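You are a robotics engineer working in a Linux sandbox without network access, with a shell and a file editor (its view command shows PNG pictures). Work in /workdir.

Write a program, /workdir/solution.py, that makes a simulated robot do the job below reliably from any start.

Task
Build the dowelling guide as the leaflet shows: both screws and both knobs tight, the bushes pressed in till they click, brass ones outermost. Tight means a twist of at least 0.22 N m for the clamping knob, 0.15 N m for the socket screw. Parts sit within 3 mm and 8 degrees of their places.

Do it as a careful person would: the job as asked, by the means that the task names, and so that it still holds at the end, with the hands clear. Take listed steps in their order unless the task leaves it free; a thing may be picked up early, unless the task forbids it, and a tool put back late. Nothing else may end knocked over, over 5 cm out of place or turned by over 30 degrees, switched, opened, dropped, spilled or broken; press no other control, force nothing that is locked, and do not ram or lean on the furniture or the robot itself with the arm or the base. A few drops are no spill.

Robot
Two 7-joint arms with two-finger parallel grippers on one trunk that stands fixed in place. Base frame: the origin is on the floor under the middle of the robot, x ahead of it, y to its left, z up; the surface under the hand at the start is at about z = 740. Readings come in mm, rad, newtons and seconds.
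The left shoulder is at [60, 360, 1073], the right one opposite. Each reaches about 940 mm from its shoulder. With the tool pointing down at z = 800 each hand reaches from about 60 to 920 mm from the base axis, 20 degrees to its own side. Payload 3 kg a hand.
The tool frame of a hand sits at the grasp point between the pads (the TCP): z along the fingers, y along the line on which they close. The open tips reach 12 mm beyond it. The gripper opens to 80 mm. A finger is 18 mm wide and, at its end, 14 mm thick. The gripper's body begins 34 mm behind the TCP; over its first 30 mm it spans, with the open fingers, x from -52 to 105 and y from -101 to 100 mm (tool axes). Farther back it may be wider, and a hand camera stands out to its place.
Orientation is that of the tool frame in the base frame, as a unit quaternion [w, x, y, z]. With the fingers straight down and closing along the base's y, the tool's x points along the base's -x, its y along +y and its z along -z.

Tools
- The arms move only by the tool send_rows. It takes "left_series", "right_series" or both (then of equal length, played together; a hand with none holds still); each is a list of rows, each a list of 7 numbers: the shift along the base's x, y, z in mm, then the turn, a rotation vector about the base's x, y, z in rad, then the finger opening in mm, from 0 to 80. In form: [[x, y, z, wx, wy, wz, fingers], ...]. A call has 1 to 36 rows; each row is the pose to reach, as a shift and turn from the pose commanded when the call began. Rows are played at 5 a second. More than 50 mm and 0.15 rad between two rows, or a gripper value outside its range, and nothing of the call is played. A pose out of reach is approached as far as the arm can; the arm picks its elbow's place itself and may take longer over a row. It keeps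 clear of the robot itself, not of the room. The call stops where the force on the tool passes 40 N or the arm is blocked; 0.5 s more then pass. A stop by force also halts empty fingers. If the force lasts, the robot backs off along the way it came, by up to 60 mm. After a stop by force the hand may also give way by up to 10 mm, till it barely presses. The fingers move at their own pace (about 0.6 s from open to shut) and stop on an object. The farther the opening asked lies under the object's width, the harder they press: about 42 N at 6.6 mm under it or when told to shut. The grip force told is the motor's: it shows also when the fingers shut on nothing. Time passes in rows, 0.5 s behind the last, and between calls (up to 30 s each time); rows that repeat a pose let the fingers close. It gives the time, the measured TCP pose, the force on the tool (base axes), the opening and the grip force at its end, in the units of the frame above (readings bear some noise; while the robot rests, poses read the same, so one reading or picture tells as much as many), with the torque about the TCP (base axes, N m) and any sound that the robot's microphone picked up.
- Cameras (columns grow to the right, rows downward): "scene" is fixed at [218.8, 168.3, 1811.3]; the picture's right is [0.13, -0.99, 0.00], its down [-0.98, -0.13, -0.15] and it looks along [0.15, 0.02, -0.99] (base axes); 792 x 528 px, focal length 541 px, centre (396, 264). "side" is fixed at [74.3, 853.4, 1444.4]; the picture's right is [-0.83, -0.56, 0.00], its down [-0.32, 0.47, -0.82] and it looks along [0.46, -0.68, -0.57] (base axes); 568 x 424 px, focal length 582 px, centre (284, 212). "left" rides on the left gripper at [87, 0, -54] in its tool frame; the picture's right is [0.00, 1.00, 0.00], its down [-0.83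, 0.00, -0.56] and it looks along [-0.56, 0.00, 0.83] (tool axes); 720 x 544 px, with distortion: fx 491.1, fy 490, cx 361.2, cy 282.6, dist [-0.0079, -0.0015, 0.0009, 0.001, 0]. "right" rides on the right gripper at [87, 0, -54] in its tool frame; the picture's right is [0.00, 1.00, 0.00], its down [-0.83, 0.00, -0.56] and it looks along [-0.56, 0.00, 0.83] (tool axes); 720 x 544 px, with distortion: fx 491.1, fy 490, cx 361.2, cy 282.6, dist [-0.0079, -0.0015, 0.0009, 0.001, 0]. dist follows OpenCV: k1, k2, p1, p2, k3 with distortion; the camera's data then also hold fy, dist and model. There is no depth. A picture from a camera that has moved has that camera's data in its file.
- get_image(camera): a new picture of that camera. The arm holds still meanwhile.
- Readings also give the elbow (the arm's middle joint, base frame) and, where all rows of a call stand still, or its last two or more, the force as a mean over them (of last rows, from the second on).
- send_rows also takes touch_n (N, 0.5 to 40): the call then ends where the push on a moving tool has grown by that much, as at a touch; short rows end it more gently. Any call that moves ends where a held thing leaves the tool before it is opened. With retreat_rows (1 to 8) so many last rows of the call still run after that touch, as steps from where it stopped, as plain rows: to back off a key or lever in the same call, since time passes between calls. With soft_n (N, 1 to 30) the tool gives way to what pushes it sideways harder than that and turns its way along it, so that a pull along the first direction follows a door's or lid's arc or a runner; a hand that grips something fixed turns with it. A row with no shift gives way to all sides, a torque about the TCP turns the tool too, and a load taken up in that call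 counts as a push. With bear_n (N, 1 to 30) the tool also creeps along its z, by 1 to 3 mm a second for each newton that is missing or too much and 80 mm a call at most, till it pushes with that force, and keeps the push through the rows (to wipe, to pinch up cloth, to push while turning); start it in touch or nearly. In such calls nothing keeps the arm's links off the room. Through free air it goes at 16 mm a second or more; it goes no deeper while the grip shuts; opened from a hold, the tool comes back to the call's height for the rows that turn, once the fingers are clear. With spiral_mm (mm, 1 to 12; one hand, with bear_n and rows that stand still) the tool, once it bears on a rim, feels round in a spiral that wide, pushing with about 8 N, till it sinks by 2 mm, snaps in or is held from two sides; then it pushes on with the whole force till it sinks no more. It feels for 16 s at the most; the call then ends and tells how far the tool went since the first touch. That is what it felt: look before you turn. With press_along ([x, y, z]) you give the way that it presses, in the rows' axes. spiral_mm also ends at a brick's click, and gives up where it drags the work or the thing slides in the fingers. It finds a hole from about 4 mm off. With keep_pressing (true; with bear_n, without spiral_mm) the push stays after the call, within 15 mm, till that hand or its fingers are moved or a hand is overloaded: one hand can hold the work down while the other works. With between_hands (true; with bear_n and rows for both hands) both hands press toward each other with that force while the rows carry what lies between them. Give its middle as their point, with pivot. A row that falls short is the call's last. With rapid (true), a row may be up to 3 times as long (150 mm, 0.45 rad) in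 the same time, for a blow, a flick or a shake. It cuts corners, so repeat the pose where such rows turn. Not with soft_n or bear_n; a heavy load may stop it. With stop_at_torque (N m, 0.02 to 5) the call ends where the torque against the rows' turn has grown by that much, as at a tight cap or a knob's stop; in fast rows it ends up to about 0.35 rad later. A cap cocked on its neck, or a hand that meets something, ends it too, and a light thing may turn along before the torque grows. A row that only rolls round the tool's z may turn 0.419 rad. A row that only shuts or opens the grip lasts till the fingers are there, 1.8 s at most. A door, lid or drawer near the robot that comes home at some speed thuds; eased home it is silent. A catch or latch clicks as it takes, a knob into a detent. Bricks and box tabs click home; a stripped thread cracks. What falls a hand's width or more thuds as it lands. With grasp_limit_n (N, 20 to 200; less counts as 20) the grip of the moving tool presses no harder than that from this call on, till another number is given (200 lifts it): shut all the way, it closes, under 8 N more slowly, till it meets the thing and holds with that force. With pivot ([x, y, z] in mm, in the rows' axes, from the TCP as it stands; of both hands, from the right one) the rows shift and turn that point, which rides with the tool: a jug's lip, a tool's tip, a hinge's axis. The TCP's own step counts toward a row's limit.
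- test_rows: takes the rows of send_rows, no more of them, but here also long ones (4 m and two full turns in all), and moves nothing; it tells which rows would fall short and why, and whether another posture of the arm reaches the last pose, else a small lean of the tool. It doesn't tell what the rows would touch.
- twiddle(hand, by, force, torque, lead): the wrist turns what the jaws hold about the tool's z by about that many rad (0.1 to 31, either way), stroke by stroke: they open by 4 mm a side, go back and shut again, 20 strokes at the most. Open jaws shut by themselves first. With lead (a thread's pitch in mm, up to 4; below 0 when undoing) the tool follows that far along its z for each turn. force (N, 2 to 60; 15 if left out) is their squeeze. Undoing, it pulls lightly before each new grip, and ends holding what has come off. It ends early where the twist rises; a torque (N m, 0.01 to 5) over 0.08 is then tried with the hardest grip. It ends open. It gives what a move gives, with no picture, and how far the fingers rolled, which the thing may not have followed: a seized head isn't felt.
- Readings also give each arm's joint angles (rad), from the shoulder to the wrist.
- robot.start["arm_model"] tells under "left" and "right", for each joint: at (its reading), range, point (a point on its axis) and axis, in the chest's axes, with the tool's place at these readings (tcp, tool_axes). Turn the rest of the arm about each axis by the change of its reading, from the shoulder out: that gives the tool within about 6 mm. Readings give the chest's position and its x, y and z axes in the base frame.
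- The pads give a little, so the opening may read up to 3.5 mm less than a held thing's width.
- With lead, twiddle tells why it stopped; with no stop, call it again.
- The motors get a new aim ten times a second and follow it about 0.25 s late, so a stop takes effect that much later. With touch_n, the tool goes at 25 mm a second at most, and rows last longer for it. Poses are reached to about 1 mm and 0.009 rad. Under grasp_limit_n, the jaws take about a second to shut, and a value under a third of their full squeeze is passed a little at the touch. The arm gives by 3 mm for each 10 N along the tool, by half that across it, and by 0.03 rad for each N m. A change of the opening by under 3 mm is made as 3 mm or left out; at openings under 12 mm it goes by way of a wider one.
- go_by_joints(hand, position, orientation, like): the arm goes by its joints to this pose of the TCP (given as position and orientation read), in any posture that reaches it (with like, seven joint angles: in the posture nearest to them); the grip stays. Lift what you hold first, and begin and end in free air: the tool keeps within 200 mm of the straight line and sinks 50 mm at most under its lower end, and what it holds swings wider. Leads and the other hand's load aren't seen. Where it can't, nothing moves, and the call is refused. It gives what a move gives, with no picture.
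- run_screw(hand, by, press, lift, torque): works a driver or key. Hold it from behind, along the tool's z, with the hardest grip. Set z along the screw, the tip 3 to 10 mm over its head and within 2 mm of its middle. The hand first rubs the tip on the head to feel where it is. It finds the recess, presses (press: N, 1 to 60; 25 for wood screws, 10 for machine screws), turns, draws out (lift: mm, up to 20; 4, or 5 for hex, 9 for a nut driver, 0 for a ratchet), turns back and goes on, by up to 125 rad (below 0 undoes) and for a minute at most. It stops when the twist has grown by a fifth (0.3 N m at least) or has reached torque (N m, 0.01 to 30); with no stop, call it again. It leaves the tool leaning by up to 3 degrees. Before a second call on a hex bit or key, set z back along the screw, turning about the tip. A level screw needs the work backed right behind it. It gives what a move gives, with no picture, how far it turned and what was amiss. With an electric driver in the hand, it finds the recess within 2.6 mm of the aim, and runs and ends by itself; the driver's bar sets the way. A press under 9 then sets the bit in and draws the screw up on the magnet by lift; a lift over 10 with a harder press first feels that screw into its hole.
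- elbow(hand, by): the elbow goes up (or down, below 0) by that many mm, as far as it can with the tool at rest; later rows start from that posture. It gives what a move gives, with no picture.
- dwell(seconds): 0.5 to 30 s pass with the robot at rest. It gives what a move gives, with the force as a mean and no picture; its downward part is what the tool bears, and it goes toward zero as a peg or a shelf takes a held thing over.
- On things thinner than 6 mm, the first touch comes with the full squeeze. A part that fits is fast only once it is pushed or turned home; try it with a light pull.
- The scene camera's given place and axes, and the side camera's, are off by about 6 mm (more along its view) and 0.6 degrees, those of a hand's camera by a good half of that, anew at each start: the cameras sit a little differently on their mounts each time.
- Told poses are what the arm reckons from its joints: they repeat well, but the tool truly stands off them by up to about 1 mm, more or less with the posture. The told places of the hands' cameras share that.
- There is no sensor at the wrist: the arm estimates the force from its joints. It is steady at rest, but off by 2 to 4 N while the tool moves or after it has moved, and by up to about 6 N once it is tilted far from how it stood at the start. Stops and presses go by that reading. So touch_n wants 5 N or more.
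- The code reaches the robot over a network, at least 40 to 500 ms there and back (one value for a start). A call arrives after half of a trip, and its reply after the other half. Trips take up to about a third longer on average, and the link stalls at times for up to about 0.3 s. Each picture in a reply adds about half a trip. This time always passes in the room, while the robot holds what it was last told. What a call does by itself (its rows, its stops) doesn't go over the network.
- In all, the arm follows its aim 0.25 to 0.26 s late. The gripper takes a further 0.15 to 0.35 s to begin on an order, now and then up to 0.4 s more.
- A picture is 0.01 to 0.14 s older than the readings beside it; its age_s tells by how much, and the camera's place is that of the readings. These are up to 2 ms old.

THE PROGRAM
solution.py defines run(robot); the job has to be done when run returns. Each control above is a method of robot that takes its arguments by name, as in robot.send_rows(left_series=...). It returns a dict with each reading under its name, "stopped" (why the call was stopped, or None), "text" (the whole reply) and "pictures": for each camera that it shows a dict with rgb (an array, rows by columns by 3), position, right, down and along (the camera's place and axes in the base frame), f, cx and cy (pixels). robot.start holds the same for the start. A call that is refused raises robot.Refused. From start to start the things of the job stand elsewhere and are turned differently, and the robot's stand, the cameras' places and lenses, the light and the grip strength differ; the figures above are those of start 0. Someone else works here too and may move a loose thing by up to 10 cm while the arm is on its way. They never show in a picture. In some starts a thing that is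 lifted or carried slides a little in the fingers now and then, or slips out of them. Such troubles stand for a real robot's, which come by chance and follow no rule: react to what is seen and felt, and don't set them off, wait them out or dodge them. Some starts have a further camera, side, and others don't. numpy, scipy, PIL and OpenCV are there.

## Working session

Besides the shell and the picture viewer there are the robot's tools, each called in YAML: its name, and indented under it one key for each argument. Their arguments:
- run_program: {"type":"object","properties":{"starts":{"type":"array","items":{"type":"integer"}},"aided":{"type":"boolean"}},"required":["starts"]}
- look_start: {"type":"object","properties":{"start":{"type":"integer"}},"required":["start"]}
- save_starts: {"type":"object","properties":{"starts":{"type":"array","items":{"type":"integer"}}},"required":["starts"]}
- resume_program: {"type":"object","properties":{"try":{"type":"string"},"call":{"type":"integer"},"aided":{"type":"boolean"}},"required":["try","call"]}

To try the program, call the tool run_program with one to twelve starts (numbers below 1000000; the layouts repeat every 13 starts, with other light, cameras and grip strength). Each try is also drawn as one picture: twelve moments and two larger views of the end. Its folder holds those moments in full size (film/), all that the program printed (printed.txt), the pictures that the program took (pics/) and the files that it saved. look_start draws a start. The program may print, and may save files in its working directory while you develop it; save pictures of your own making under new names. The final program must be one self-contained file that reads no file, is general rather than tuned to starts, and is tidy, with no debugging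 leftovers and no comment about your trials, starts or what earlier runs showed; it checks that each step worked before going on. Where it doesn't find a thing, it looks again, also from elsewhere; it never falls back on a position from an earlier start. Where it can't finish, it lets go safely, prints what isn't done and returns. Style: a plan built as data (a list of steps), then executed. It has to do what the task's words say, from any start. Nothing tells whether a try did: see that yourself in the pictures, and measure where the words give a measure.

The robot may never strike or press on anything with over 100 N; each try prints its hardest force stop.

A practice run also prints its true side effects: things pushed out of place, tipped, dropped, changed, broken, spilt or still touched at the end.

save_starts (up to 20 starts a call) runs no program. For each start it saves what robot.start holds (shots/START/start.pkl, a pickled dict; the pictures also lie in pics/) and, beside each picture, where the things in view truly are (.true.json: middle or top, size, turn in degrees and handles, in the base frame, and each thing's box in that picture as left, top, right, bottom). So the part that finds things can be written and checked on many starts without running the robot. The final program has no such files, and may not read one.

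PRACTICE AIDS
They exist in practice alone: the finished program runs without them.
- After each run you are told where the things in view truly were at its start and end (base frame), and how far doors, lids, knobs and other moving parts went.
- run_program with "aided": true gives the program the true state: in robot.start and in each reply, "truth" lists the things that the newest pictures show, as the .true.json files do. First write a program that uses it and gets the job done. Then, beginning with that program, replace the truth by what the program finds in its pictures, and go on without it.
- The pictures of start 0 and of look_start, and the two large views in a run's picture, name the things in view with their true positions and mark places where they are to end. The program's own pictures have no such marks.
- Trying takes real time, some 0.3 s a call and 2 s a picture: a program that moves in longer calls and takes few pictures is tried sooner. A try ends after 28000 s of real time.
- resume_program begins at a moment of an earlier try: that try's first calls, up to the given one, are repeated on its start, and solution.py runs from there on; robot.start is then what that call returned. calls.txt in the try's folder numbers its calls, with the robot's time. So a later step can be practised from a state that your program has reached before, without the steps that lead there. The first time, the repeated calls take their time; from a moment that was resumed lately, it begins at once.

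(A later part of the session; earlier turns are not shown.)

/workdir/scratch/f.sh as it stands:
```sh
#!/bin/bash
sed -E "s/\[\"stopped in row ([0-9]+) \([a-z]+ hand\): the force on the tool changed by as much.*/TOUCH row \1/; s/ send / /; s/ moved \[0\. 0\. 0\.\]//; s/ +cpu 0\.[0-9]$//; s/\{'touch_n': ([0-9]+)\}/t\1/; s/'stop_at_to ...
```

run_program:
  starts: [53,55,56,57,58,59,61,62]
  aided: true

```text
start 53: the program ran to its end; ended at 1626 s after 936 calls; force stops 0; side effects: none; picture: runs/029_start53/film.png
truly, at the start (base frame, mm): dowelling guide base middle [539.0, 47.0, 788.0], turned -79.0 degrees; aluminium stop bar middle [670.0, 105.0, 752.0], turned -92.0 degrees; blue guide plate middle [432.0, 65.0, 757.0], turned -90.0 degrees; spacer block middle [329.0, 210.0, 763.0], turned 40.0 degrees; wide washer middle [542.0, 250.0, 767.0], turned -90.0 degrees; spacer block middle [319.0, -166.0, 761.0], turned 107.0 degrees; wide washer middle [598.0, 250.0, 767.0], turned -90.0 degrees; clamping knob middle [474.0, 245.0, 765.0], turned -98.0 degrees; socket screw middle [295.0, -80.0, 746.0], turned -61.0 degrees; clamping knob middle [366.0, 40.0, 765.0], turned -173.0 degrees; socket screw middle [522.0, -92.0, 757.0], turned -108.0 degrees; brass bush middle [448.0, -149.0, 762.0], turned -112.0 degrees; steel bush middle [313.0, 298.0, 753.0], turned -65.0 degrees; steel bush middle [283.0, 143.0, 750.0], turned 68.0 degrees; brass bush middle [647.0, -38.0, 762.0], turned -90.0 degrees; t-handle hex key middle [632.0, -125.0, 810.0], turned -90.0 degrees
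truly, at the end (base frame, mm): dowelling guide base middle [564.0, 38.0, 788.0], turned -99.0 degrees; aluminium stop bar middle [592.0, 34.0, 784.0], turned -99.0 degrees; blue guide plate middle [545.0, 42.0, 805.0], turned -99.0 degrees; spacer block middle [559.0, 126.0, 789.0], turned -9.0 degrees; wide washer middle [559.0, 126.0, 811.0], turned -145.0 degrees; spacer block middle [531.0, -43.0, 789.0], turned 81.0 degrees; wide washer middle [531.0, -43.0, 811.0], turned -156.0 degrees; clamping knob middle [559.0, 127.0, 825.0], turned 147.0 degrees; socket screw middle [599.0, 79.0, 785.0], turned -108.0 degrees; clamping knob middle [531.0, -43.0, 825.0], turned 137.0 degrees; socket screw middle [585.0, -12.0, 785.0], turned -138.0 degrees; brass bush middle [448.0, -149.0, 762.0], turned -112.0 degrees; steel bush middle [313.0, 298.0, 753.0], turned -65.0 degrees; steel bush middle [283.0, 143.0, 750.0], turned 68.0 degrees; brass bush middle [647.0, -38.0, 762.0], turned -90.0 degrees; t-handle hex key middle [630.0, -127.0, 810.0], turned -90.0 degrees
put the guide plate on the studs: the guide plate is no longer where it was
tighten a knob: the knob is not to be seen in its place
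tighten a knob: the knob is not to be seen in its place
tighten a knob: the knob is not to be seen in its place
tighten a knob: the knob is not to be seen in its place
tighten a knob: the knob is not to be seen in its place
tighten a knob: the knob is not to be seen in its place
tighten a knob: the knob is not to be seen in its place
last step 17 calls 936 sim 1626.2 real 2684 cpu 145

start 55: the program ran to its end; ended at 1672 s after 917 calls; force stops 0; side effects: none; picture: runs/029_start55/film.png
truly, at the start (base frame, mm): dowelling guide base middle [481.0, 115.0, 788.0], turned -90.0 degrees; aluminium stop bar middle [575.0, 115.0, 761.0], turned -90.0 degrees; blue guide plate middle [382.0, 115.0, 757.0], turned -90.0 degrees; spacer block middle [269.0, 324.0, 761.0], turned 65.0 degrees; wide washer middle [492.0, 300.0, 767.0], turned -90.0 degrees; spacer block middle [310.0, -50.0, 763.0], turned -85.0 degrees; wide washer middle [548.0, 300.0, 767.0], turned -90.0 degrees; clamping knob middle [365.0, 260.0, 765.0], turned 94.0 degrees; socket screw middle [643.0, 145.0, 745.0], turned 52.0 degrees; clamping knob middle [646.0, -1.0, 755.0], turned -103.0 degrees; socket screw middle [262.0, 143.0, 748.0], turned -54.0 degrees; brass bush middle [581.0, 230.0, 762.0], turned -57.0 degrees; steel bush middle [265.0, -58.0, 753.0], turned 127.0 degrees; steel bush middle [239.0, 11.0, 750.0], turned 15.0 degrees; brass bush middle [263.0, 184.0, 753.0], turned -29.0 degrees; t-handle hex key middle [582.0, -75.0, 810.0], turned -90.0 degrees
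truly, at the end (base frame, mm): dowelling guide base middle [442.0, 279.0, 788.0], turned 90.0 degrees; aluminium stop bar middle [414.0, 279.0, 784.0], turned 90.0 degrees; blue guide plate middle [462.0, 278.0, 805.0], turned 90.0 degrees; spacer block middle [462.0, 192.0, 789.0], turned -92.0 degrees; wide washer middle [461.0, 193.0, 811.0], turned -7.0 degrees; spacer block middle [463.0, 364.0, 789.0], turned 180.0 degrees; wide washer middle [463.0, 365.0, 811.0], turned 22.0 degrees; clamping knob middle [462.0, 193.0, 825.0], turned -115.0 degrees; socket screw middle [414.0, 325.0, 785.0], turned -22.0 degrees; clamping knob middle [646.0, -1.0, 755.0], turned -103.0 degrees; socket screw middle [414.0, 233.0, 785.0], turned 123.0 degrees; brass bush middle [293.0, 58.0, 761.0], turned -156.0 degrees; steel bush middle [265.0, -58.0, 753.0], turned 127.0 degrees; steel bush middle [239.0, 11.0, 750.0], turned 15.0 degrees; brass bush middle [240.0, 257.0, 750.0], turned 16.0 degrees; parts board middle [440.0, 115.0, 747.0], turned -90.0 degrees
set a socket screw in the bar: the socket screw slipped out of the right hand
tighten a knob: the knob is not to be seen in its place
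tighten a knob: the knob is not to be seen in its place
tighten a knob: the knob is not to be seen in its place
tighten a knob: the knob is not to be seen in its place
tighten a knob: the knob is not to be seen in its place
tighten a knob: the knob is not to be seen in its place
tighten a knob: the knob is not to be seen in its place
last step 15 calls 917 sim 1671.5 real 2355 cpu 176

start 56: the program ran to its end; ended at 2030 s after 1183 calls; force stops 0; side effects: dowel stand on the floor; dowel key on the floor; picture: runs/029_start56/film.png
truly, at the start (base frame, mm): dowelling guide base middle [531.0, -85.0, 788.0], turned -90.0 degrees; aluminium stop bar middle [641.0, -48.0, 761.0], turned 54.0 degrees; blue guide plate middle [432.0, -85.0, 757.0], turned -90.0 degrees; spacer block middle [341.0, 48.0, 763.0], turned 158.0 degrees; wide washer middle [542.0, 100.0, 767.0], turned -90.0 degrees; spacer block middle [359.0, -190.0, 763.0], turned -10.0 degrees; wide washer middle [598.0, 100.0, 767.0], turned -90.0 degrees; clamping knob middle [405.0, 146.0, 765.0], turned 76.0 degrees; socket screw middle [672.0, -143.0, 748.0], turned -99.0 degrees; clamping knob middle [342.0, -247.0, 765.0], turned -117.0 degrees; socket screw middle [542.0, -231.0, 757.0], turned -30.0 degrees; brass bush middle [604.0, 51.0, 762.0], turned -111.0 degrees; steel bush middle [290.0, -77.0, 750.0], turned -14.0 degrees; steel bush middle [334.0, -147.0, 762.0], turned -95.0 degrees; brass bush middle [665.0, -208.0, 753.0], turned -107.0 degrees; t-handle hex key middle [632.0, -275.0, 810.0], turned -90.0 degrees
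truly, at the end (base frame, mm): dowelling guide base middle [502.0, -86.0, 788.0], turned -66.0 degrees; aluminium stop bar middle [528.0, -75.0, 784.0], turned 114.0 degrees; blue guide plate middle [484.0, -95.0, 805.0], turned -66.0 degrees; spacer block middle [449.0, -16.0, 789.0], turned -156.0 degrees; wide washer middle [449.0, -16.0, 811.0], turned 142.0 degrees; spacer block middle [519.0, -172.0, 789.0], turned 24.0 degrees; wide washer middle [519.0, -173.0, 811.0], turned -146.0 degrees; clamping knob middle [449.0, -16.0, 825.0], turned 136.0 degrees; socket screw middle [509.0, -33.0, 785.0], turned -99.0 degrees; clamping knob middle [519.0, -173.0, 825.0], turned -151.0 degrees; socket screw middle [546.0, -117.0, 785.0], turned 66.0 degrees; brass bush middle [606.0, 53.0, 762.0], turned -110.0 degrees; steel bush middle [233.0, -9.0, 56.0], turned -115.0 degrees; steel bush middle [152.0, -100.0, 55.0], turned 86.0 degrees; brass bush middle [669.0, -360.0, 749.0], turned 78.0 degrees; parts board middle [493.0, -84.0, 747.0], turned -89.0 degrees
lay the stop bar in the recess: the stop bar slipped out of the right hand
set a socket screw in the bar: the socket screw slipped out of the left hand
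put the guide plate on the studs: the guide plate is no longer where it was
tighten a knob: the knob is not to be seen in its place
tighten a knob: the knob is not to be seen in its place
tighten a knob: the knob is not to be seen in its place
tighten a knob: the knob is not to be seen in its place
tighten a knob: the knob is not to be seen in its place
last step 17 calls 1183 sim 2030.1 real 3419 cpu 294

start 57: the program ran to its end; ended at 1455 s after 770 calls; force stops 0; side effects: none; picture: runs/029_start57/film.png
truly, at the start (base frame, mm): dowelling guide base middle [531.0, 65.0, 788.0], turned -90.0 degrees; aluminium stop bar middle [643.0, 112.0, 761.0], turned -71.0 degrees; blue guide plate middle [432.0, 65.0, 757.0], turned -90.0 degrees; spacer block middle [313.0, 188.0, 758.0], turned 134.0 degrees; wide washer middle [542.0, 250.0, 767.0], turned -90.0 degrees; spacer block middle [299.0, 126.0, 753.0], turned 14.0 degrees; wide washer middle [598.0, 250.0, 767.0], turned -90.0 degrees; clamping knob middle [415.0, 299.0, 765.0], turned 45.0 degrees; socket screw middle [460.0, -170.0, 757.0], turned -179.0 degrees; clamping knob middle [447.0, -92.0, 765.0], turned 100.0 degrees; socket screw middle [611.0, -44.0, 757.0], turned -11.0 degrees; brass bush middle [284.0, 61.0, 750.0], turned -109.0 degrees; steel bush middle [338.0, -18.0, 762.0], turned 13.0 degrees; steel bush middle [460.0, 199.0, 762.0], turned 98.0 degrees; brass bush middle [673.0, 2.0, 753.0], turned -97.0 degrees; t-handle hex key middle [632.0, -125.0, 810.0], turned -90.0 degrees
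truly, at the end (base frame, mm): dowelling guide base middle [524.0, 239.0, 788.0], turned 70.0 degrees; aluminium stop bar middle [497.0, 249.0, 784.0], turned 70.0 degrees; blue guide plate middle [543.0, 232.0, 805.0], turned 69.0 degrees; spacer block middle [512.0, 152.0, 789.0], turned 70.0 degrees; wide washer middle [512.0, 151.0, 811.0], turned -14.0 degrees; spacer block middle [573.0, 313.0, 789.0], turned 69.0 degrees; wide washer middle [573.0, 313.0, 811.0], turned -4.0 degrees; clamping knob middle [513.0, 151.0, 825.0], turned 114.0 degrees; socket screw middle [514.0, 292.0, 785.0], turned 35.0 degrees; clamping knob middle [447.0, -92.0, 765.0], turned 100.0 degrees; socket screw middle [482.0, 206.0, 785.0], turned -70.0 degrees; brass bush middle [284.0, 61.0, 750.0], turned -109.0 degrees; steel bush middle [338.0, -18.0, 762.0], turned 13.0 degrees; steel bush middle [581.0, 234.0, 762.0], turned -141.0 degrees; brass bush middle [673.0, 2.0, 753.0], turned -97.0 degrees; parts board middle [490.0, 65.0, 747.0], turned -90.0 degrees
tighten a knob: the knob is not to be seen in its place
tighten a knob: the knob is not to be seen in its place
tighten a knob: the knob is not to be seen in its place
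tighten a knob: the knob is not to be seen in its place
tighten a knob: the knob is not to be seen in its place
tighten a knob: the knob is not to be seen in its place
tighten a knob: the knob is not to be seen in its place
tighten a knob: the knob is not to be seen in its place
last step 15 calls 770 sim 1454.7 real 1868 cpu 121

start 58: the program ran to its end; ended at 4433 s after 2402 calls; force stops 0; side effects: care pale tipped; care dark tipped; care dark on the floor; dowel bush3 on the floor; care pale was pushed out of place; care dark was pushed out of place; picture: runs/029_start58/film.png
truly, at the start (base frame, mm): dowelling guide base middle [531.0, -35.0, 788.0], turned -90.0 degrees; aluminium stop bar middle [625.0, -35.0, 761.0], turned -90.0 degrees; blue guide plate middle [432.0, -35.0, 757.0], turned -90.0 degrees; spacer block middle [308.0, 103.0, 754.0], turned -94.0 degrees; wide washer middle [542.0, 150.0, 767.0], turned -90.0 degrees; spacer block middle [425.0, -209.0, 763.0], turned 33.0 degrees; wide washer middle [598.0, 150.0, 767.0], turned -90.0 degrees; clamping knob middle [315.0, 183.0, 756.0], turned 82.0 degrees; socket screw middle [540.0, -192.0, 757.0], turned 178.0 degrees; clamping knob middle [312.0, -114.0, 756.0], turned -88.0 degrees; socket screw middle [618.0, -146.0, 757.0], turned 92.0 degrees; brass bush middle [375.0, 170.0, 762.0], turned 78.0 degrees; steel bush middle [339.0, -2.0, 762.0], turned 79.0 degrees; steel bush middle [356.0, -43.0, 762.0], turned -90.0 degrees; brass bush middle [500.0, -172.0, 762.0], turned -55.0 degrees; t-handle hex key middle [632.0, -225.0, 810.0], turned -90.0 degrees
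truly, at the end (base frame, mm): dowelling guide base middle [627.0, 264.0, 784.0], turned -130.0 degrees; aluminium stop bar middle [648.0, 246.0, 782.0], turned -130.0 degrees; blue guide plate middle [611.0, 278.0, 800.0], turned -130.0 degrees; spacer block middle [666.0, 342.0, 779.0], turned 140.0 degrees; wide washer middle [666.0, 345.0, 801.0], turned 116.0 degrees; spacer block middle [557.0, 211.0, 789.0], turned 51.0 degrees; wide washer middle [557.0, 212.0, 811.0], turned 95.0 degrees; clamping knob middle [666.0, 346.0, 815.0], turned 26.0 degrees; socket screw middle [619.0, 210.0, 786.0], turned 174.0 degrees; clamping knob middle [556.0, 213.0, 825.0], turned 106.0 degrees; socket screw middle [677.0, 281.0, 780.0], turned -96.0 degrees; brass bush middle [716.0, 274.0, 749.0], turned 170.0 degrees; steel bush middle [342.0, 178.0, 762.0], turned -83.0 degrees; steel bush middle [295.0, 184.0, 9.0], turned -180.0 degrees; brass bush middle [571.0, 153.0, 762.0], turned 73.0 degrees; parts board middle [491.0, -36.0, 747.0], turned -90.0 degrees
tighten a knob: the knob is not to be seen in its place
tighten a knob: the knob is not to be seen in its place
tighten a knob: not to be found: base
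tighten a knob: not to be found: base
tighten a knob: not to be found: base
tighten a knob: not to be found: base
last step 17 calls 2402 sim 4433.3 real 5401 cpu 583

start 59: the program ran to its end; ended at 1372 s after 771 calls; force stops 0; side effects: none; picture: runs/029_start59/film.png
truly, at the start (base frame, mm): dowelling guide base middle [531.0, 65.0, 788.0], turned -90.0 degrees; aluminium stop bar middle [625.0, 65.0, 761.0], turned -90.0 degrees; blue guide plate middle [432.0, 65.0, 757.0], turned -90.0 degrees; spacer block middle [350.0, 266.0, 763.0], turned 83.0 degrees; wide washer middle [542.0, 250.0, 767.0], turned -90.0 degrees; spacer block middle [365.0, -3.0, 763.0], turned 12.0 degrees; wide washer middle [598.0, 250.0, 767.0], turned -90.0 degrees; clamping knob middle [409.0, 287.0, 765.0], turned -46.0 degrees; socket screw middle [604.0, -47.0, 757.0], turned 45.0 degrees; clamping knob middle [438.0, -84.0, 765.0], turned 44.0 degrees; socket screw middle [671.0, 62.0, 746.0], turned -77.0 degrees; brass bush middle [419.0, -170.0, 762.0], turned 133.0 degrees; steel bush middle [501.0, 205.0, 762.0], turned -67.0 degrees; steel bush middle [330.0, 95.0, 762.0], turned 5.0 degrees; brass bush middle [427.0, 198.0, 762.0], turned -94.0 degrees; dark filler stick middle [416.0, 357.0, 765.0], turned 90.0 degrees
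truly, at the end (base frame, mm): dowelling guide base middle [528.0, 238.0, 788.0], turned 67.0 degrees; aluminium stop bar middle [502.0, 249.0, 784.0], turned 67.0 degrees; blue guide plate middle [547.0, 231.0, 805.0], turned 67.0 degrees; spacer block middle [512.0, 152.0, 789.0], turned -114.0 degrees; wide washer middle [513.0, 152.0, 811.0], turned -29.0 degrees; spacer block middle [580.0, 309.0, 789.0], turned -113.0 degrees; wide washer middle [581.0, 310.0, 811.0], turned -52.0 degrees; clamping knob middle [513.0, 151.0, 825.0], turned 52.0 degrees; socket screw middle [520.0, 292.0, 785.0], turned 0.0 degrees; clamping knob middle [438.0, -84.0, 765.0], turned 44.0 degrees; socket screw middle [484.0, 207.0, 785.0], turned 27.0 degrees; brass bush middle [419.0, -170.0, 762.0], turned 133.0 degrees; steel bush middle [574.0, 206.0, 762.0], turned 43.0 degrees; steel bush middle [288.0, 177.0, 749.0], turned 123.0 degrees; brass bush middle [600.0, 266.0, 762.0], turned 89.0 degrees; parts board middle [490.0, 65.0, 747.0], turned -90.0 degrees
set a socket screw in the bar: the socket screw slipped out of the left hand
set a socket screw in the bar: the fingers shut to 0.0 mm on the socket screw
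tighten a knob: the knob is not to be seen in its place
tighten a knob: the knob is not to be seen in its place
tighten a knob: the knob is not to be seen in its place
tighten a knob: the knob is not to be seen in its place
tighten a knob: the knob is not to be seen in its place
tighten a knob: the knob is not to be seen in its place
last step 15 calls 771 sim 1371.8 real 1992 cpu 207

start 61: the program ran to its end; ended at 1694 s after 876 calls; force stops 0; side effects: dowel knob2 on the floor; picture: runs/029_start61/film.png
truly, at the start (base frame, mm): dowelling guide base middle [581.0, -35.0, 788.0], turned -90.0 degrees; aluminium stop bar middle [675.0, -35.0, 761.0], turned -90.0 degrees; blue guide plate middle [482.0, -35.0, 757.0], turned -90.0 degrees; spacer block middle [418.0, 78.0, 763.0], turned 122.0 degrees; wide washer middle [592.0, 150.0, 767.0], turned -90.0 degrees; spacer block middle [409.0, -234.0, 763.0], turned -174.0 degrees; wide washer middle [648.0, 150.0, 767.0], turned -90.0 degrees; clamping knob middle [519.0, 116.0, 765.0], turned -163.0 degrees; socket screw middle [594.0, -271.0, 757.0], turned -124.0 degrees; clamping knob middle [411.0, -8.0, 765.0], turned -41.0 degrees; socket screw middle [481.0, -243.0, 757.0], turned 33.0 degrees; brass bush middle [697.0, 63.0, 762.0], turned -21.0 degrees; steel bush middle [647.0, 101.0, 762.0], turned 150.0 degrees; steel bush middle [436.0, -169.0, 762.0], turned -126.0 degrees; brass bush middle [763.0, -90.0, 750.0], turned 158.0 degrees; t-handle hex key middle [682.0, -225.0, 810.0], turned -90.0 degrees
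truly, at the end (base frame, mm): dowelling guide base middle [594.0, 135.0, 788.0], turned 57.0 degrees; aluminium stop bar middle [570.0, 150.0, 784.0], turned 56.0 degrees; blue guide plate middle [610.0, 124.0, 805.0], turned 57.0 degrees; spacer block middle [563.0, 52.0, 789.0], turned -123.0 degrees; wide washer middle [563.0, 52.0, 811.0], turned -58.0 degrees; spacer block middle [657.0, 196.0, 789.0], turned -33.0 degrees; wide washer middle [657.0, 196.0, 811.0], turned -50.0 degrees; clamping knob middle [563.0, 52.0, 825.0], turned -68.0 degrees; socket screw middle [595.0, 189.0, 785.0], turned -166.0 degrees; clamping knob middle [639.0, -73.0, 19.0], turned 128.0 degrees; socket screw middle [545.0, 112.0, 785.0], turned 7.0 degrees; brass bush middle [697.0, 63.0, 762.0], turned -21.0 degrees; steel bush middle [648.0, 99.0, 762.0], turned 150.0 degrees; steel bush middle [436.0, -169.0, 762.0], turned -126.0 degrees; brass bush middle [763.0, -90.0, 750.0], turned 158.0 degrees; parts board middle [540.0, -35.0, 747.0], turned -90.0 degrees
tighten a knob: the knob is not to be seen in its place
tighten a knob: the knob is not to be seen in its place
tighten a knob: the knob is not to be seen in its place
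tighten a knob: the knob is not to be seen in its place
tighten a knob: the knob is not to be seen in its place
tighten a knob: the knob is not to be seen in its place
tighten a knob: the knob is not to be seen in its place
tighten a knob: the knob is not to be seen in its place
last step 15 calls 876 sim 1694.0 real 2516 cpu 539

start 62: the program ran to its end; ended at 2125 s after 1097 calls; force stops 0; side effects: none; picture: runs/029_start62/film.png
truly, at the start (base frame, mm): 
truly, at the end (base frame, mm): dowelling guide base middle [432.0, 66.0, 788.0], turned -170.0 degrees; aluminium stop bar middle [437.0, 38.0, 784.0], turned -170.0 degrees; blue guide plate middle [429.0, 85.0, 805.0], turned -170.0 degrees; spacer block middle [513.0, 100.0, 789.0], turned -80.0 degrees; wide washer middle [513.0, 100.0, 811.0], turned 49.0 degrees; spacer block middle [344.0, 71.0, 789.0], turned -170.0 degrees; wide washer middle [344.0, 71.0, 811.0], turned 119.0 degrees; clamping knob middle [513.0, 100.0, 825.0], turned 55.0 degrees; socket screw middle [391.0, 30.0, 785.0], turned -166.0 degrees; clamping knob middle [306.0, 2.0, 756.0], turned 43.0 degrees; socket screw middle [482.0, 46.0, 785.0], turned 113.0 degrees; brass bush middle [290.0, 253.0, 750.0], turned -29.0 degrees; steel bush middle [372.0, -118.0, 762.0], turned 153.0 degrees; steel bush middle [417.0, -120.0, 762.0], turned -154.0 degrees; brass bush middle [686.0, 45.0, 749.0], turned -85.0 degrees; parts board middle [490.0, 15.0, 747.0], turned -90.0 degrees
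set a socket screw in the bar: the fingers shut to 7.0 mm on the socket screw
set a socket screw in the bar: the socket screw slipped out of the right hand
set a socket screw in the bar: the fingers met something on their way to the socket screw
set a socket screw in the bar: the socket screw is no longer where it was
set a socket screw in the bar: the fingers shut to 7.4 mm on the socket screw
set a socket screw in the bar: the fingers shut to 7.0 mm on the socket screw
tighten a knob: the knob is not to be seen in its place
tighten a knob: the knob is not to be seen in its place
last step 15 calls 1097 sim 2124.4 real 2978 cpu 358
```

```bash
cd /workdir; for s in 57 59; do awk '/^STEP 15/{p=1} /PRINT/{if(p)exit} p' runs/029_start$s/trace.txt | grep -E "stop_at|thread_left |refit" | scratch/f.sh 150; done; for s in 53 56; do awk '/^STEP 15/{p=1} /^STEP 16/{exit} p' runs/029_start$s/trace.txt | grep -E "stop_at|thread_left |refit" | scratch/f.sh 150 | tail -6; done
```

```text
refit True base [530.7  64.8 788. ] yaw -0.8 tilt 0.0 err[-0.3 -0.2 -0. ] yaw -91.0 tilt 0 moved [-0.  -0.2 -0. ] [0.95]
thread_left 6.91 knob [512.  151.  831.9] yaw -0.4 tilt 0.0 err[ 0.   0.  -0.1] yaw -1.0 tilt 0 [0.29, 0.94, 0.94, 0.94]
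   #465 963.2 l 13 {sat: 0.2} p[511.5, 151.3, 843.6] F[-2.8, -3.5, 2.5] T0.09 w36.7 
   #469 974.0 l 13 {sat: 0.2} p[512.4, 151.9, 842.2] F[-1.5, 1.2, 1.2] T-0.04 w36.7 
   #473 984.3 l 13 {sat: 0.2} p[512.1, 152.0, 841.6] F[-0.6, 2.3, 0.9] T0.0 w36.5 
   #477 994.5 l 13 {sat: 0.2} p[512.5, 151.5, 841.1] F[-1.1, 1.0, 0.3] T-0.06 w36.5 
   #481 1005.0 l 13 {sat: 0.2} p[512.3, 151.6, 840.1] F[-1.9, 3.7, 0.4] T-0.03 w36.7 
   #485 1016.4 l 13 {sat: 0.2} p[512.6, 151.6, 839.3] F[0.0, -0.8, 2.5] T-0.15 w36.5 
   #489 1027.1 l 13 {sat: 0.2} p[511.5, 151.5, 838.8] F[-2.9, 0.4, 2.6] T-0.05 w36.7 
   #493 1037.5 l 13 {sat: 0.2} p[513.0, 151.2, 838.0] F[-1.0, 0.8, 7.3] T0.0 w36.7 
   #497 1048.6 l 13 {sat: 0.2} p[512.3, 151.7, 834.7] F[-1.3, 0.8, 1.5] T-0.05 w36.5 
   #501 1058.8 l 13 {sat: 0.2} p[513.3, 151.2, 837.0] F[1.0, -1.3, 5.8] T0.23 w36.7 
refit False base [530.7  64.8 788. ] yaw -0.8 tilt 0.0 err[   6.7 -174.2   -0. ] yaw 70.0 tilt 0 [0.32, 0.28]
thread_left RAISED [0.32, 0.28]
refit True base [530.9  64.8 788. ] yaw -0.5 tilt 0.0 err[ 0.9 -0.2 -0. ] yaw -91.0 tilt 0 moved [-0.2  0.9 -0. ] [1.06]
thread_left 6.95 knob [511.5 151.  831.9] yaw -0.6 tilt 0.0 err[ 0.5  0.  -0.1] yaw -61.0 tilt 0 [0.26, 0.94, 0.93, 0.93]
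   #536 1016.7 l 13 {sat: 0.2} p[511.2, 151.4, 843.6] F[-1.2, -0.5, 0.2] T-0.1 w36.8 
   #540 1024.2 l 13 {sat: 0.2} p[511.1, 150.6, 843.7] F[-0.2, 1.2, 0.1] T-0.02 w36.8 ['stopped in row 3 TORQUE
   #544 1031.8 l 13 {sat: 0.2} p[510.5, 151.4, 843.0] F[-0.6, 0.5, 0.4] T-0.05 w36.8 
   #548 1041.5 l 13 {sat: 0.2} p[511.1, 151.1, 841.6] F[-0.7, -0.1, 0.4] T-0.21 w36.8 
   #552 1051.1 l 13 {sat: 0.2} p[510.6, 151.2, 841.9] F[-3.8, 1.0, 3.1] T-0.12 w36.8 
   #556 1062.4 l 13 {sat: 0.2} p[511.1, 150.9, 840.0] F[0.0, 1.3, -1.4] T-0.04 w36.8 
   #560 1074.2 l 13 {sat: 0.2} p[510.0, 151.2, 840.0] F[0.7, 1.7, -0.1] T-0.09 w36.8 ['stopped in row 13 TORQUE
   #564 1083.8 l 13 {sat: 0.2} p[510.9, 151.1, 838.7] F[-1.9, -0.4, -0.1] T-0.2 w36.8 
   #568 1093.5 l 13 {sat: 0.2} p[510.8, 151.2, 837.5] F[-2.8, 0.9, 5.5] T0.0 w36.8 
   #572 1104.1 l 13 {sat: 0.2} p[510.9, 151.0, 834.7] F[0.8, -0.8, 0.0] T-0.13 w36.8 
   #576 1115.3 l 13 {sat: 0.2} p[512.4, 151.2, 838.2] F[0.8, 0.1, 0.2] T0.12 w36.8 ['stopped in row 13 TORQUE
refit False base [530.9  64.8 788. ] yaw -0.5 tilt 0.0 err[   2.9 -173.2   -0. ] yaw 67.0 tilt 0 [0.33, 0.31]
thread_left RAISED [0.33, 0.31]
   #586 1129.2 l 13 {sat: 0.2} p[499.8, 126.7, 839.0] F[1.6, -0.3, 0.5] T0.08 w36.8 
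   #590 1139.2 l 13 {sat: 0.2} p[499.2, 126.8, 837.4] F[-4.8, 4.3, 8.5] T0.13 w36.8 
   #594 1150.0 l 13 {sat: 0.2} p[500.6, 126.3, 834.6] F[0.6, 1.2, -1.8] T0.32 w36.7 
   #598 1158.0 l 13 {sat: 0.2} p[500.0, 126.8, 837.0] F[0.6, -0.3, -1.2] T0.01 w36.8 ['stopped in row 3 TORQUE
refit True base [535.1  45.  788. ] yaw 10.7 tilt 0.0 err[-0.9  0.  -0. ] yaw -79.0 tilt 0 moved [-0.3 -0.2 -0. ] [0.95]
thread_left -0.57 knob [499.5 125.8 824.4] yaw 47.2 tilt 0.0 err[-0.5 -0.2 -0.6] yaw 167.0 tilt 0 [0.96, 0.96, 0.32, 0.3]
thread_left -0.86 knob [516.6  -0.2 824.1] yaw 28.8 tilt 0.0 err[ 0.6 -0.2 -0.9] yaw -151.0 tilt 0 [0.91, 0.91, 0.28, 0.33]
refit True base [536.6 -86.2 788. ] yaw -0.1 tilt 0.0 err[ 1.6 -0.2 -0. ] yaw -90.0 tilt 0 moved [ 0.7  0.2 -0. ] [0.82]
thread_left -0.24 knob [516.7  -0.2 824.8] yaw 28.8 tilt 0.0 err[ 0.7 -0.2 -0.2] yaw -151.0 tilt 0 [0.8, 0.8, 0.44, 0.24]
   #807 1406.8 r 13 {sat: 0.2} p[516.3, -0.8, 837.7] F[-0.6, 1.4, 3.0] T0.04 w36.5 ['stopped in row 4 TORQUE
refit True base [536.6 -87.4 788. ] yaw -0.2 tilt 0.0 err[ 0.6 -1.4 -0. ] yaw -90.0 tilt 0 moved [ 0.1 -1.2 -0. ] [0.9]
thread_left 0.06 knob [516.9  -1.4 825.1] yaw 111.4 tilt 0.0 err[ 0.9 -1.4  0.1] yaw 111.0 tilt 0 [1.04, 1.04, 0.41, 0.3]
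```

```bash
cd /workdir && wc -l src/*.py && cat src/k_steps.py
```

```text
    95 src/a_geom.py
   125 src/b_view.py
   124 src/c_shape.py
    70 src/d_fit.py
   140 src/e_kinds.py
   166 src/f_world.py
   181 src/g_find.py
   187 src/h_hand.py
   243 src/i_grasp.py
   487 src/j_cell.py
   271 src/k_steps.py
  2089 total


# ---------------------------------------------------------------- the steps of the job

PITCH, STROKE = 1.25, 240               # mm a turn of the threads; degrees a stroke of the wrist
SCREW_TORQUE, KNOB_TORQUE = 0.45, 0.42  # N m, with a margin over the 0.15 and 0.22 asked


def misfit(thing, seat, world):
    """How far a thing is from sitting in the seat, as a share of what is allowed. The key has a loose fit."""
    goal = nearest_turn([pose.shifted(-seat.drop * Z) for pose in seat.goals(world)], thing.pose)
    off = thing.middle - goal(thing.shape.middle)
    turned = abs(wrap(thing.pose.yaw - goal.yaw)) if seat.kind in (BAR, PLATE, SPACER) else 0
    tipped = np.radians(angle(thing.pose.axis, goal.axis)) * thing.shape.radius
    return max(max(np.hypot(*off[:2]), tipped) / (10 if seat.kind is KEY else 1.8), abs(off[2]) / seat.play, turned / 5)


def occupant(cell, seat):
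    """The thing that is nearest to the seat."""
    place = seat.pose(cell.world)(seat.kind.shape.middle)
    return min(cell.world.all(seat.kind), key=lambda thing: np.linalg.norm(thing.middle - place), default=None)


def filled(cell, seat):
    thing = occupant(cell, seat)
    return thing is not None and misfit(thing, seat, cell.world) < 1


def confirm(cell, hand, thing, seat):
    """See that a thing just let go sits in the seat."""
    world, view = cell.world, hand.look()
    cell.refit_seat(seat, view)
    thing.pose = nearest_turn([pose.shifted(-seat.drop * Z) for pose in seat.goals(world)], thing.pose)
    if not (cell.refit(thing, [view]) and misfit(thing, seat, world) < 0.75):
        if not (cell.inspect(thing) and misfit(thing, seat, world) < 1):
            raise Trouble(f"the {seat.kind.name} does not sit in its place")


def count_as_seated(cell, seat):
    thing = occupant(cell, seat)
    if thing.pose.tilt > 90:
        thing.pose = thing.pose @ Pose(2 * thing.shape.middle, turn(Y, 180))
    thing.pose = Pose((*thing.middle[:2], seat.pose(cell.world).p[2]), turn(Z, thing.pose.yaw))
    thing.seated = True


def put(cell, seat):
    """Fetch a part and set it in its seat."""
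    if not filled(cell, seat):
        hand = cell.fetch(seat)
        thing = hand.load
        cell.let_go(hand, cell.lower(hand, seat))
        confirm(cell, hand, thing, seat)


def mount(cell, seat):
    put(cell, seat)
    count_as_seated(cell, seat)


def put_key_back(cell):
    put(cell, cell.key_seat)


def thread_left(cell, hand, seat):
    """See how far a screw or knob still has to go down its thread."""
    thing, view, finds = occupant(cell, seat), hand.look(), []
    if cell.refit_seat(seat, view):
        bottom, others = seat.pose(cell.world).p - seat.thread * Z, cell.world.beside(thing)
        for rise in np.linspace(0, seat.thread, 4):
            pose = fit(thing.shape, Pose(bottom + rise * Z, thing.pose.R), [view], (0.1, 0.1, 3, 0.01, 0.01, 10),
                       (8, 5, 3, 2), others)
            finds.append((merit(thing.kind, pose, [view], others), pose))
    worth, pose = likeliest(finds)
    if worth < 0.8 * LIKELY:
        raise Trouble(f"the {seat.kind.name} is not to be seen in its place")
    thing.pose = pose
    return pose.p[2] - bottom[2]


def roll(hand, place, start, end, sink=0.0, **options):
    """Roll the upright hand from one yaw to another. Tells why it ended early, if it did."""
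    shares = [*np.linspace(0, 1, 2 + int(abs(end - start) / 22)), 1]
    return hand.play([Pose(place - sink * t * Z, upright(start + t * (end - start))) for t in shares], **options)


def grip_head(hand, width, squeeze=200):
    hand.fingers(0, squeeze)
    if abs(hand.width - width) > 4:
        hand.fingers(width + 12)
        raise Trouble("the fingers missed what they were to turn")


def spin_down(cell, seat, level, squeeze, press, overrun):
    """Spin a screw or knob down with the TCP `level` mm above its foot, in the last turn `press` mm less, till it
    stops or has had `overrun` mm more thread than it needs. Tells the hand, which stays open round it."""
    thing, width = occupant(cell, seat), seat.kind.grips[0].width
    start = thing.pose.p + level * Z
    strokes = {hand: [Pose(start, upright(hand.mid_yaw(start) + off)) for off in (118, 0, 118 - STROKE)] for hand in cell.hands}
    hand = min(strokes, key=lambda hand: sum(map(hand.effort, strokes[hand])))
    first = hand.mid_yaw(start) + 118
    cell.travel(hand, Pose(start + 40 * Z, upright(first)), width + 12, strokes[hand])
    left = thread_left(cell, hand, seat)
    first += wrap(thing.pose.yaw - first, seat.kind.period or 1)
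    lowest = seat.pose(cell.world).p + (level - seat.thread) * Z
    hand.go((Pose(lowest + (left + 28) * Z, upright(first)), 8))
    if hand.feel(Pose(lowest + left * Z, upright(first))):
        raise Trouble(f"the fingers met something on their way to the {seat.kind.name}")
    for _ in range(20):
        place, lead = lowest + (max(left, 0) - press * (left < PITCH)) * Z, PITCH * STROKE / 360
        grip_head(hand, width, squeeze)
        stop = roll(hand, place, first, first - STROKE, np.clip(left, 0, lead), stop_at_torque=0.2)
        last = hand.yaw(hand.pose)
        left -= PITCH * (first - last) / 360
        thing.pose = Pose(lowest + (max(left, 0) - level) * Z, turn(Z, last))
        hand.fingers(width + 12)
        if left < -overrun or stop and left < 1:
            return hand
        first += wrap(last - first, seat.kind.period or 1)
        roll(hand, lowest + max(left, 0) * Z, last, first)
    raise Trouble(f"the {seat.kind.name} does not go down its thread")


def run_screw_in(cell, seat):
    """Run a screw in with a light grip, which slips once the head is down."""
    for _ in range(3):
        hand = spin_down(cell, seat, 37.5, 20, 0, 0.3)
        cell.let_go(hand, hand.opening)
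        if thread_left(cell, hand, seat) < 0.7:
            return
    raise Trouble("the screw does not go in")


def tighten_screw(cell, seat):
    """Turn a screw tight with the hex key."""
    socket = Seat(KEY, BAR, (*seat.place[:2], 32 - seat.thread), 0, lean=3)
    for _ in range(5):
        hand = cell.fetch(socket)
        cell.aim_at(hand, socket, 6)
        reply = hand.call("run_screw", hand=hand.name, by=12, press=10, lift=5, torque=SCREW_TORQUE)
        hand.go((hand.pose.shifted(25 * Z), 6))
        if thread_left(cell, hand, seat) < 1.5 and "twist has grown" in reply["text"]:
            return
    raise Trouble("the screw does not go tight")


def turn_tight(hand):
    """Turn what the hand holds in small steps, pressing the base to the board. Tells whether it went tight."""
    twists = [0.0]
    hand.play([hand.pose.shifted(-3.5 * Z)] * 2)
    while not (tight := min(twists[-2:]) > KNOB_TORQUE - 0.08 and np.mean(twists[-2:]) > KNOB_TORQUE):
        if len(twists) > (10 if twists[-1] < KNOB_TORQUE / 2 else 16):
            break
        hand.play([hand.pose.turned(turn(Z, -4))] * 3)
        twists.append(hand.twist)
    hand.play([hand.pose.turned(turn(Z, 1)).shifted(3 * Z)] * 2)
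    return tight


def tighten_knob(cell, seat):
    """Spin a knob down its stud and turn it tight."""
    for _ in range(6):
        hand, knob = spin_down(cell, seat, 25.5, 200, 2.5, 1.2), occupant(cell, seat)
        last = hand.yaw(hand.pose)
        if last < hand.mid_yaw(knob.middle) - 60:
            roll(hand, hand.pose.p, last, last + 120)
        grip_head(hand, KNOB.grips[0].width)
        tight = turn_tight(hand)
        knob.pose = Pose(knob.pose.p, turn(Z, hand.yaw(hand.pose)))
        cell.let_go(hand, 50)
        if thread_left(cell, hand, seat) < 1.5 and tight:
            return
    raise Trouble("the knob does not go tight")


def press_in(cell, seat):
    """Set a bush in its hole and, unless it has clicked by then, press it with the finger tips, ever harder."""
    heard = cell.clicks
    put(cell, seat)
    if cell.clicks == heard:
        bush, top = occupant(cell, seat), seat.pose(cell.world)((0, 0, 20 + TIP))
        spots = [Pose(top, upright(yaw)) for yaw in range(0, 360, 15)]
        move = cheapest(putting(cell.relief(bush), hand, spots, Pose(), 0, 1) for hand in cell.hands)
        if not (hand := move.hand):
            raise Trouble(f"there is no room to press the {seat.kind.name} in")
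        cell.travel(hand, move.tool.shifted(12 * Z), 0, [move.tool])
        for step in (2, 4, 6):
            if cell.clicks == heard:
                hand.feel(move.tool.shifted(-3 * Z))
                hand.play(hand.between(hand.pose, hand.pose.shifted(-24 * Z), step))
                hand.go((move.tool.shifted(8 * Z), 5))
        cell.let_go(hand, 40)
        confirm(cell, hand, bush, replace(seat, play=1.2))
    count_as_seated(cell, seat)
    if cell.clicks == heard:
        print(f"The {seat.kind.name} sits flush, but no click was heard.")


def look_round(cell):
    """Find the things, and note how the key stands."""
    cell.survey(STAND, KEY)
    key = cell.world.the(STAND).pose.inv() @ cell.world.the(KEY).pose
    cell.key_seat = Seat(KEY, STAND, (0, 65 * np.sign(key.p[1]), 2), 20, lean=3, yaw=key.yaw)


def free_hands(cell):
    for hand in cell.hands:
        if not hand.load and hand.width > hand.opening + 2:
            cell.let_go(hand, hand.width + 12)
    for hand in cell.hands:
        if hand.load and hand.load.kind is KEY:
            put_key_back(cell)
        elif hand.load:
            cell.set_aside(hand)


# ---------------------------------------------------------------- the plan

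SCREW_SEATS = [Seat(SCREW, BAR, (0, y, 0), 18, thread=6) for y in (46, -46)]
KNOB_SEATS = [Seat(KNOB, BASE, (-20, y, 67.5), 4.5, play=2.5, thread=7.5) for y in (86, -86)]

PLAN = [
    ("find the base and the parts", look_round),
    ("lay the stop bar in the recess", mount, Seat(BAR, BASE, (28, 0, 23), 3, play=1.6)),
    *[step for seat in SCREW_SEATS
      for step in (("set a socket screw in the bar", mount, seat), ("run a socket screw in", run_screw_in, seat))],
    *[("tighten a socket screw", tighten_screw, seat) for seat in SCREW_SEATS],
    ("put the hex key back in its stand", put_key_back),
    *[("put a spacer on its stud", mount, Seat(SPACER, BASE, (-20, y, 26), 46)) for y in (86, -86)],
    ("put the guide plate on the studs", mount, Seat(PLATE, BASE, (-20, 0, 48), 14)),
    *[("put a washer on its stud", mount, Seat(WASHER, BASE, (-20, y, 58), 8, drop=6)) for y in (86, -86)],
    *[step for seat in KNOB_SEATS
      for step in (("set a knob on its stud", mount, seat), ("tighten a knob", tighten_knob, seat))],
    *[(f"press a {kind.name} in", press_in, Seat(kind, PLATE, (0, y, 0), 10, play=4))
      for kind, y in ((BRASS, 54), (STEEL, 18), (STEEL, -18), (BRASS, -54))],
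    ("take the hands away", Cell.park),
]


def attempt(cell, title, action, *arguments):
    """Carry out one step; after a trouble, with free hands and a fresh look again. Tells whether it is done."""
    cell.shunned, troubles, upset = [], 0, False
    for hand in cell.hands:
        hand.barred = []
    for _ in range(25):
        try:
            if upset:
                free_hands(cell)
                cell.survey()
                upset = False
            action(cell, *arguments)
            return True
        except OutOfReach:
            continue
        except Trouble as trouble:
            print(f"{title}: {trouble}")
            troubles, upset = troubles + 1, True
            if troubles == 8:
                break
    return False


def run(robot):
    cell = Cell(robot)
    for done, step in enumerate(PLAN):
        if not attempt(cell, *step):
            attempt(cell, "put down what the hands hold", free_hands)
            attempt(cell, *PLAN[-1])
            print("Not done: " + "; ".join(title for title, *_ in PLAN[done:]))
            return
    print("The dowelling guide is built.")
```

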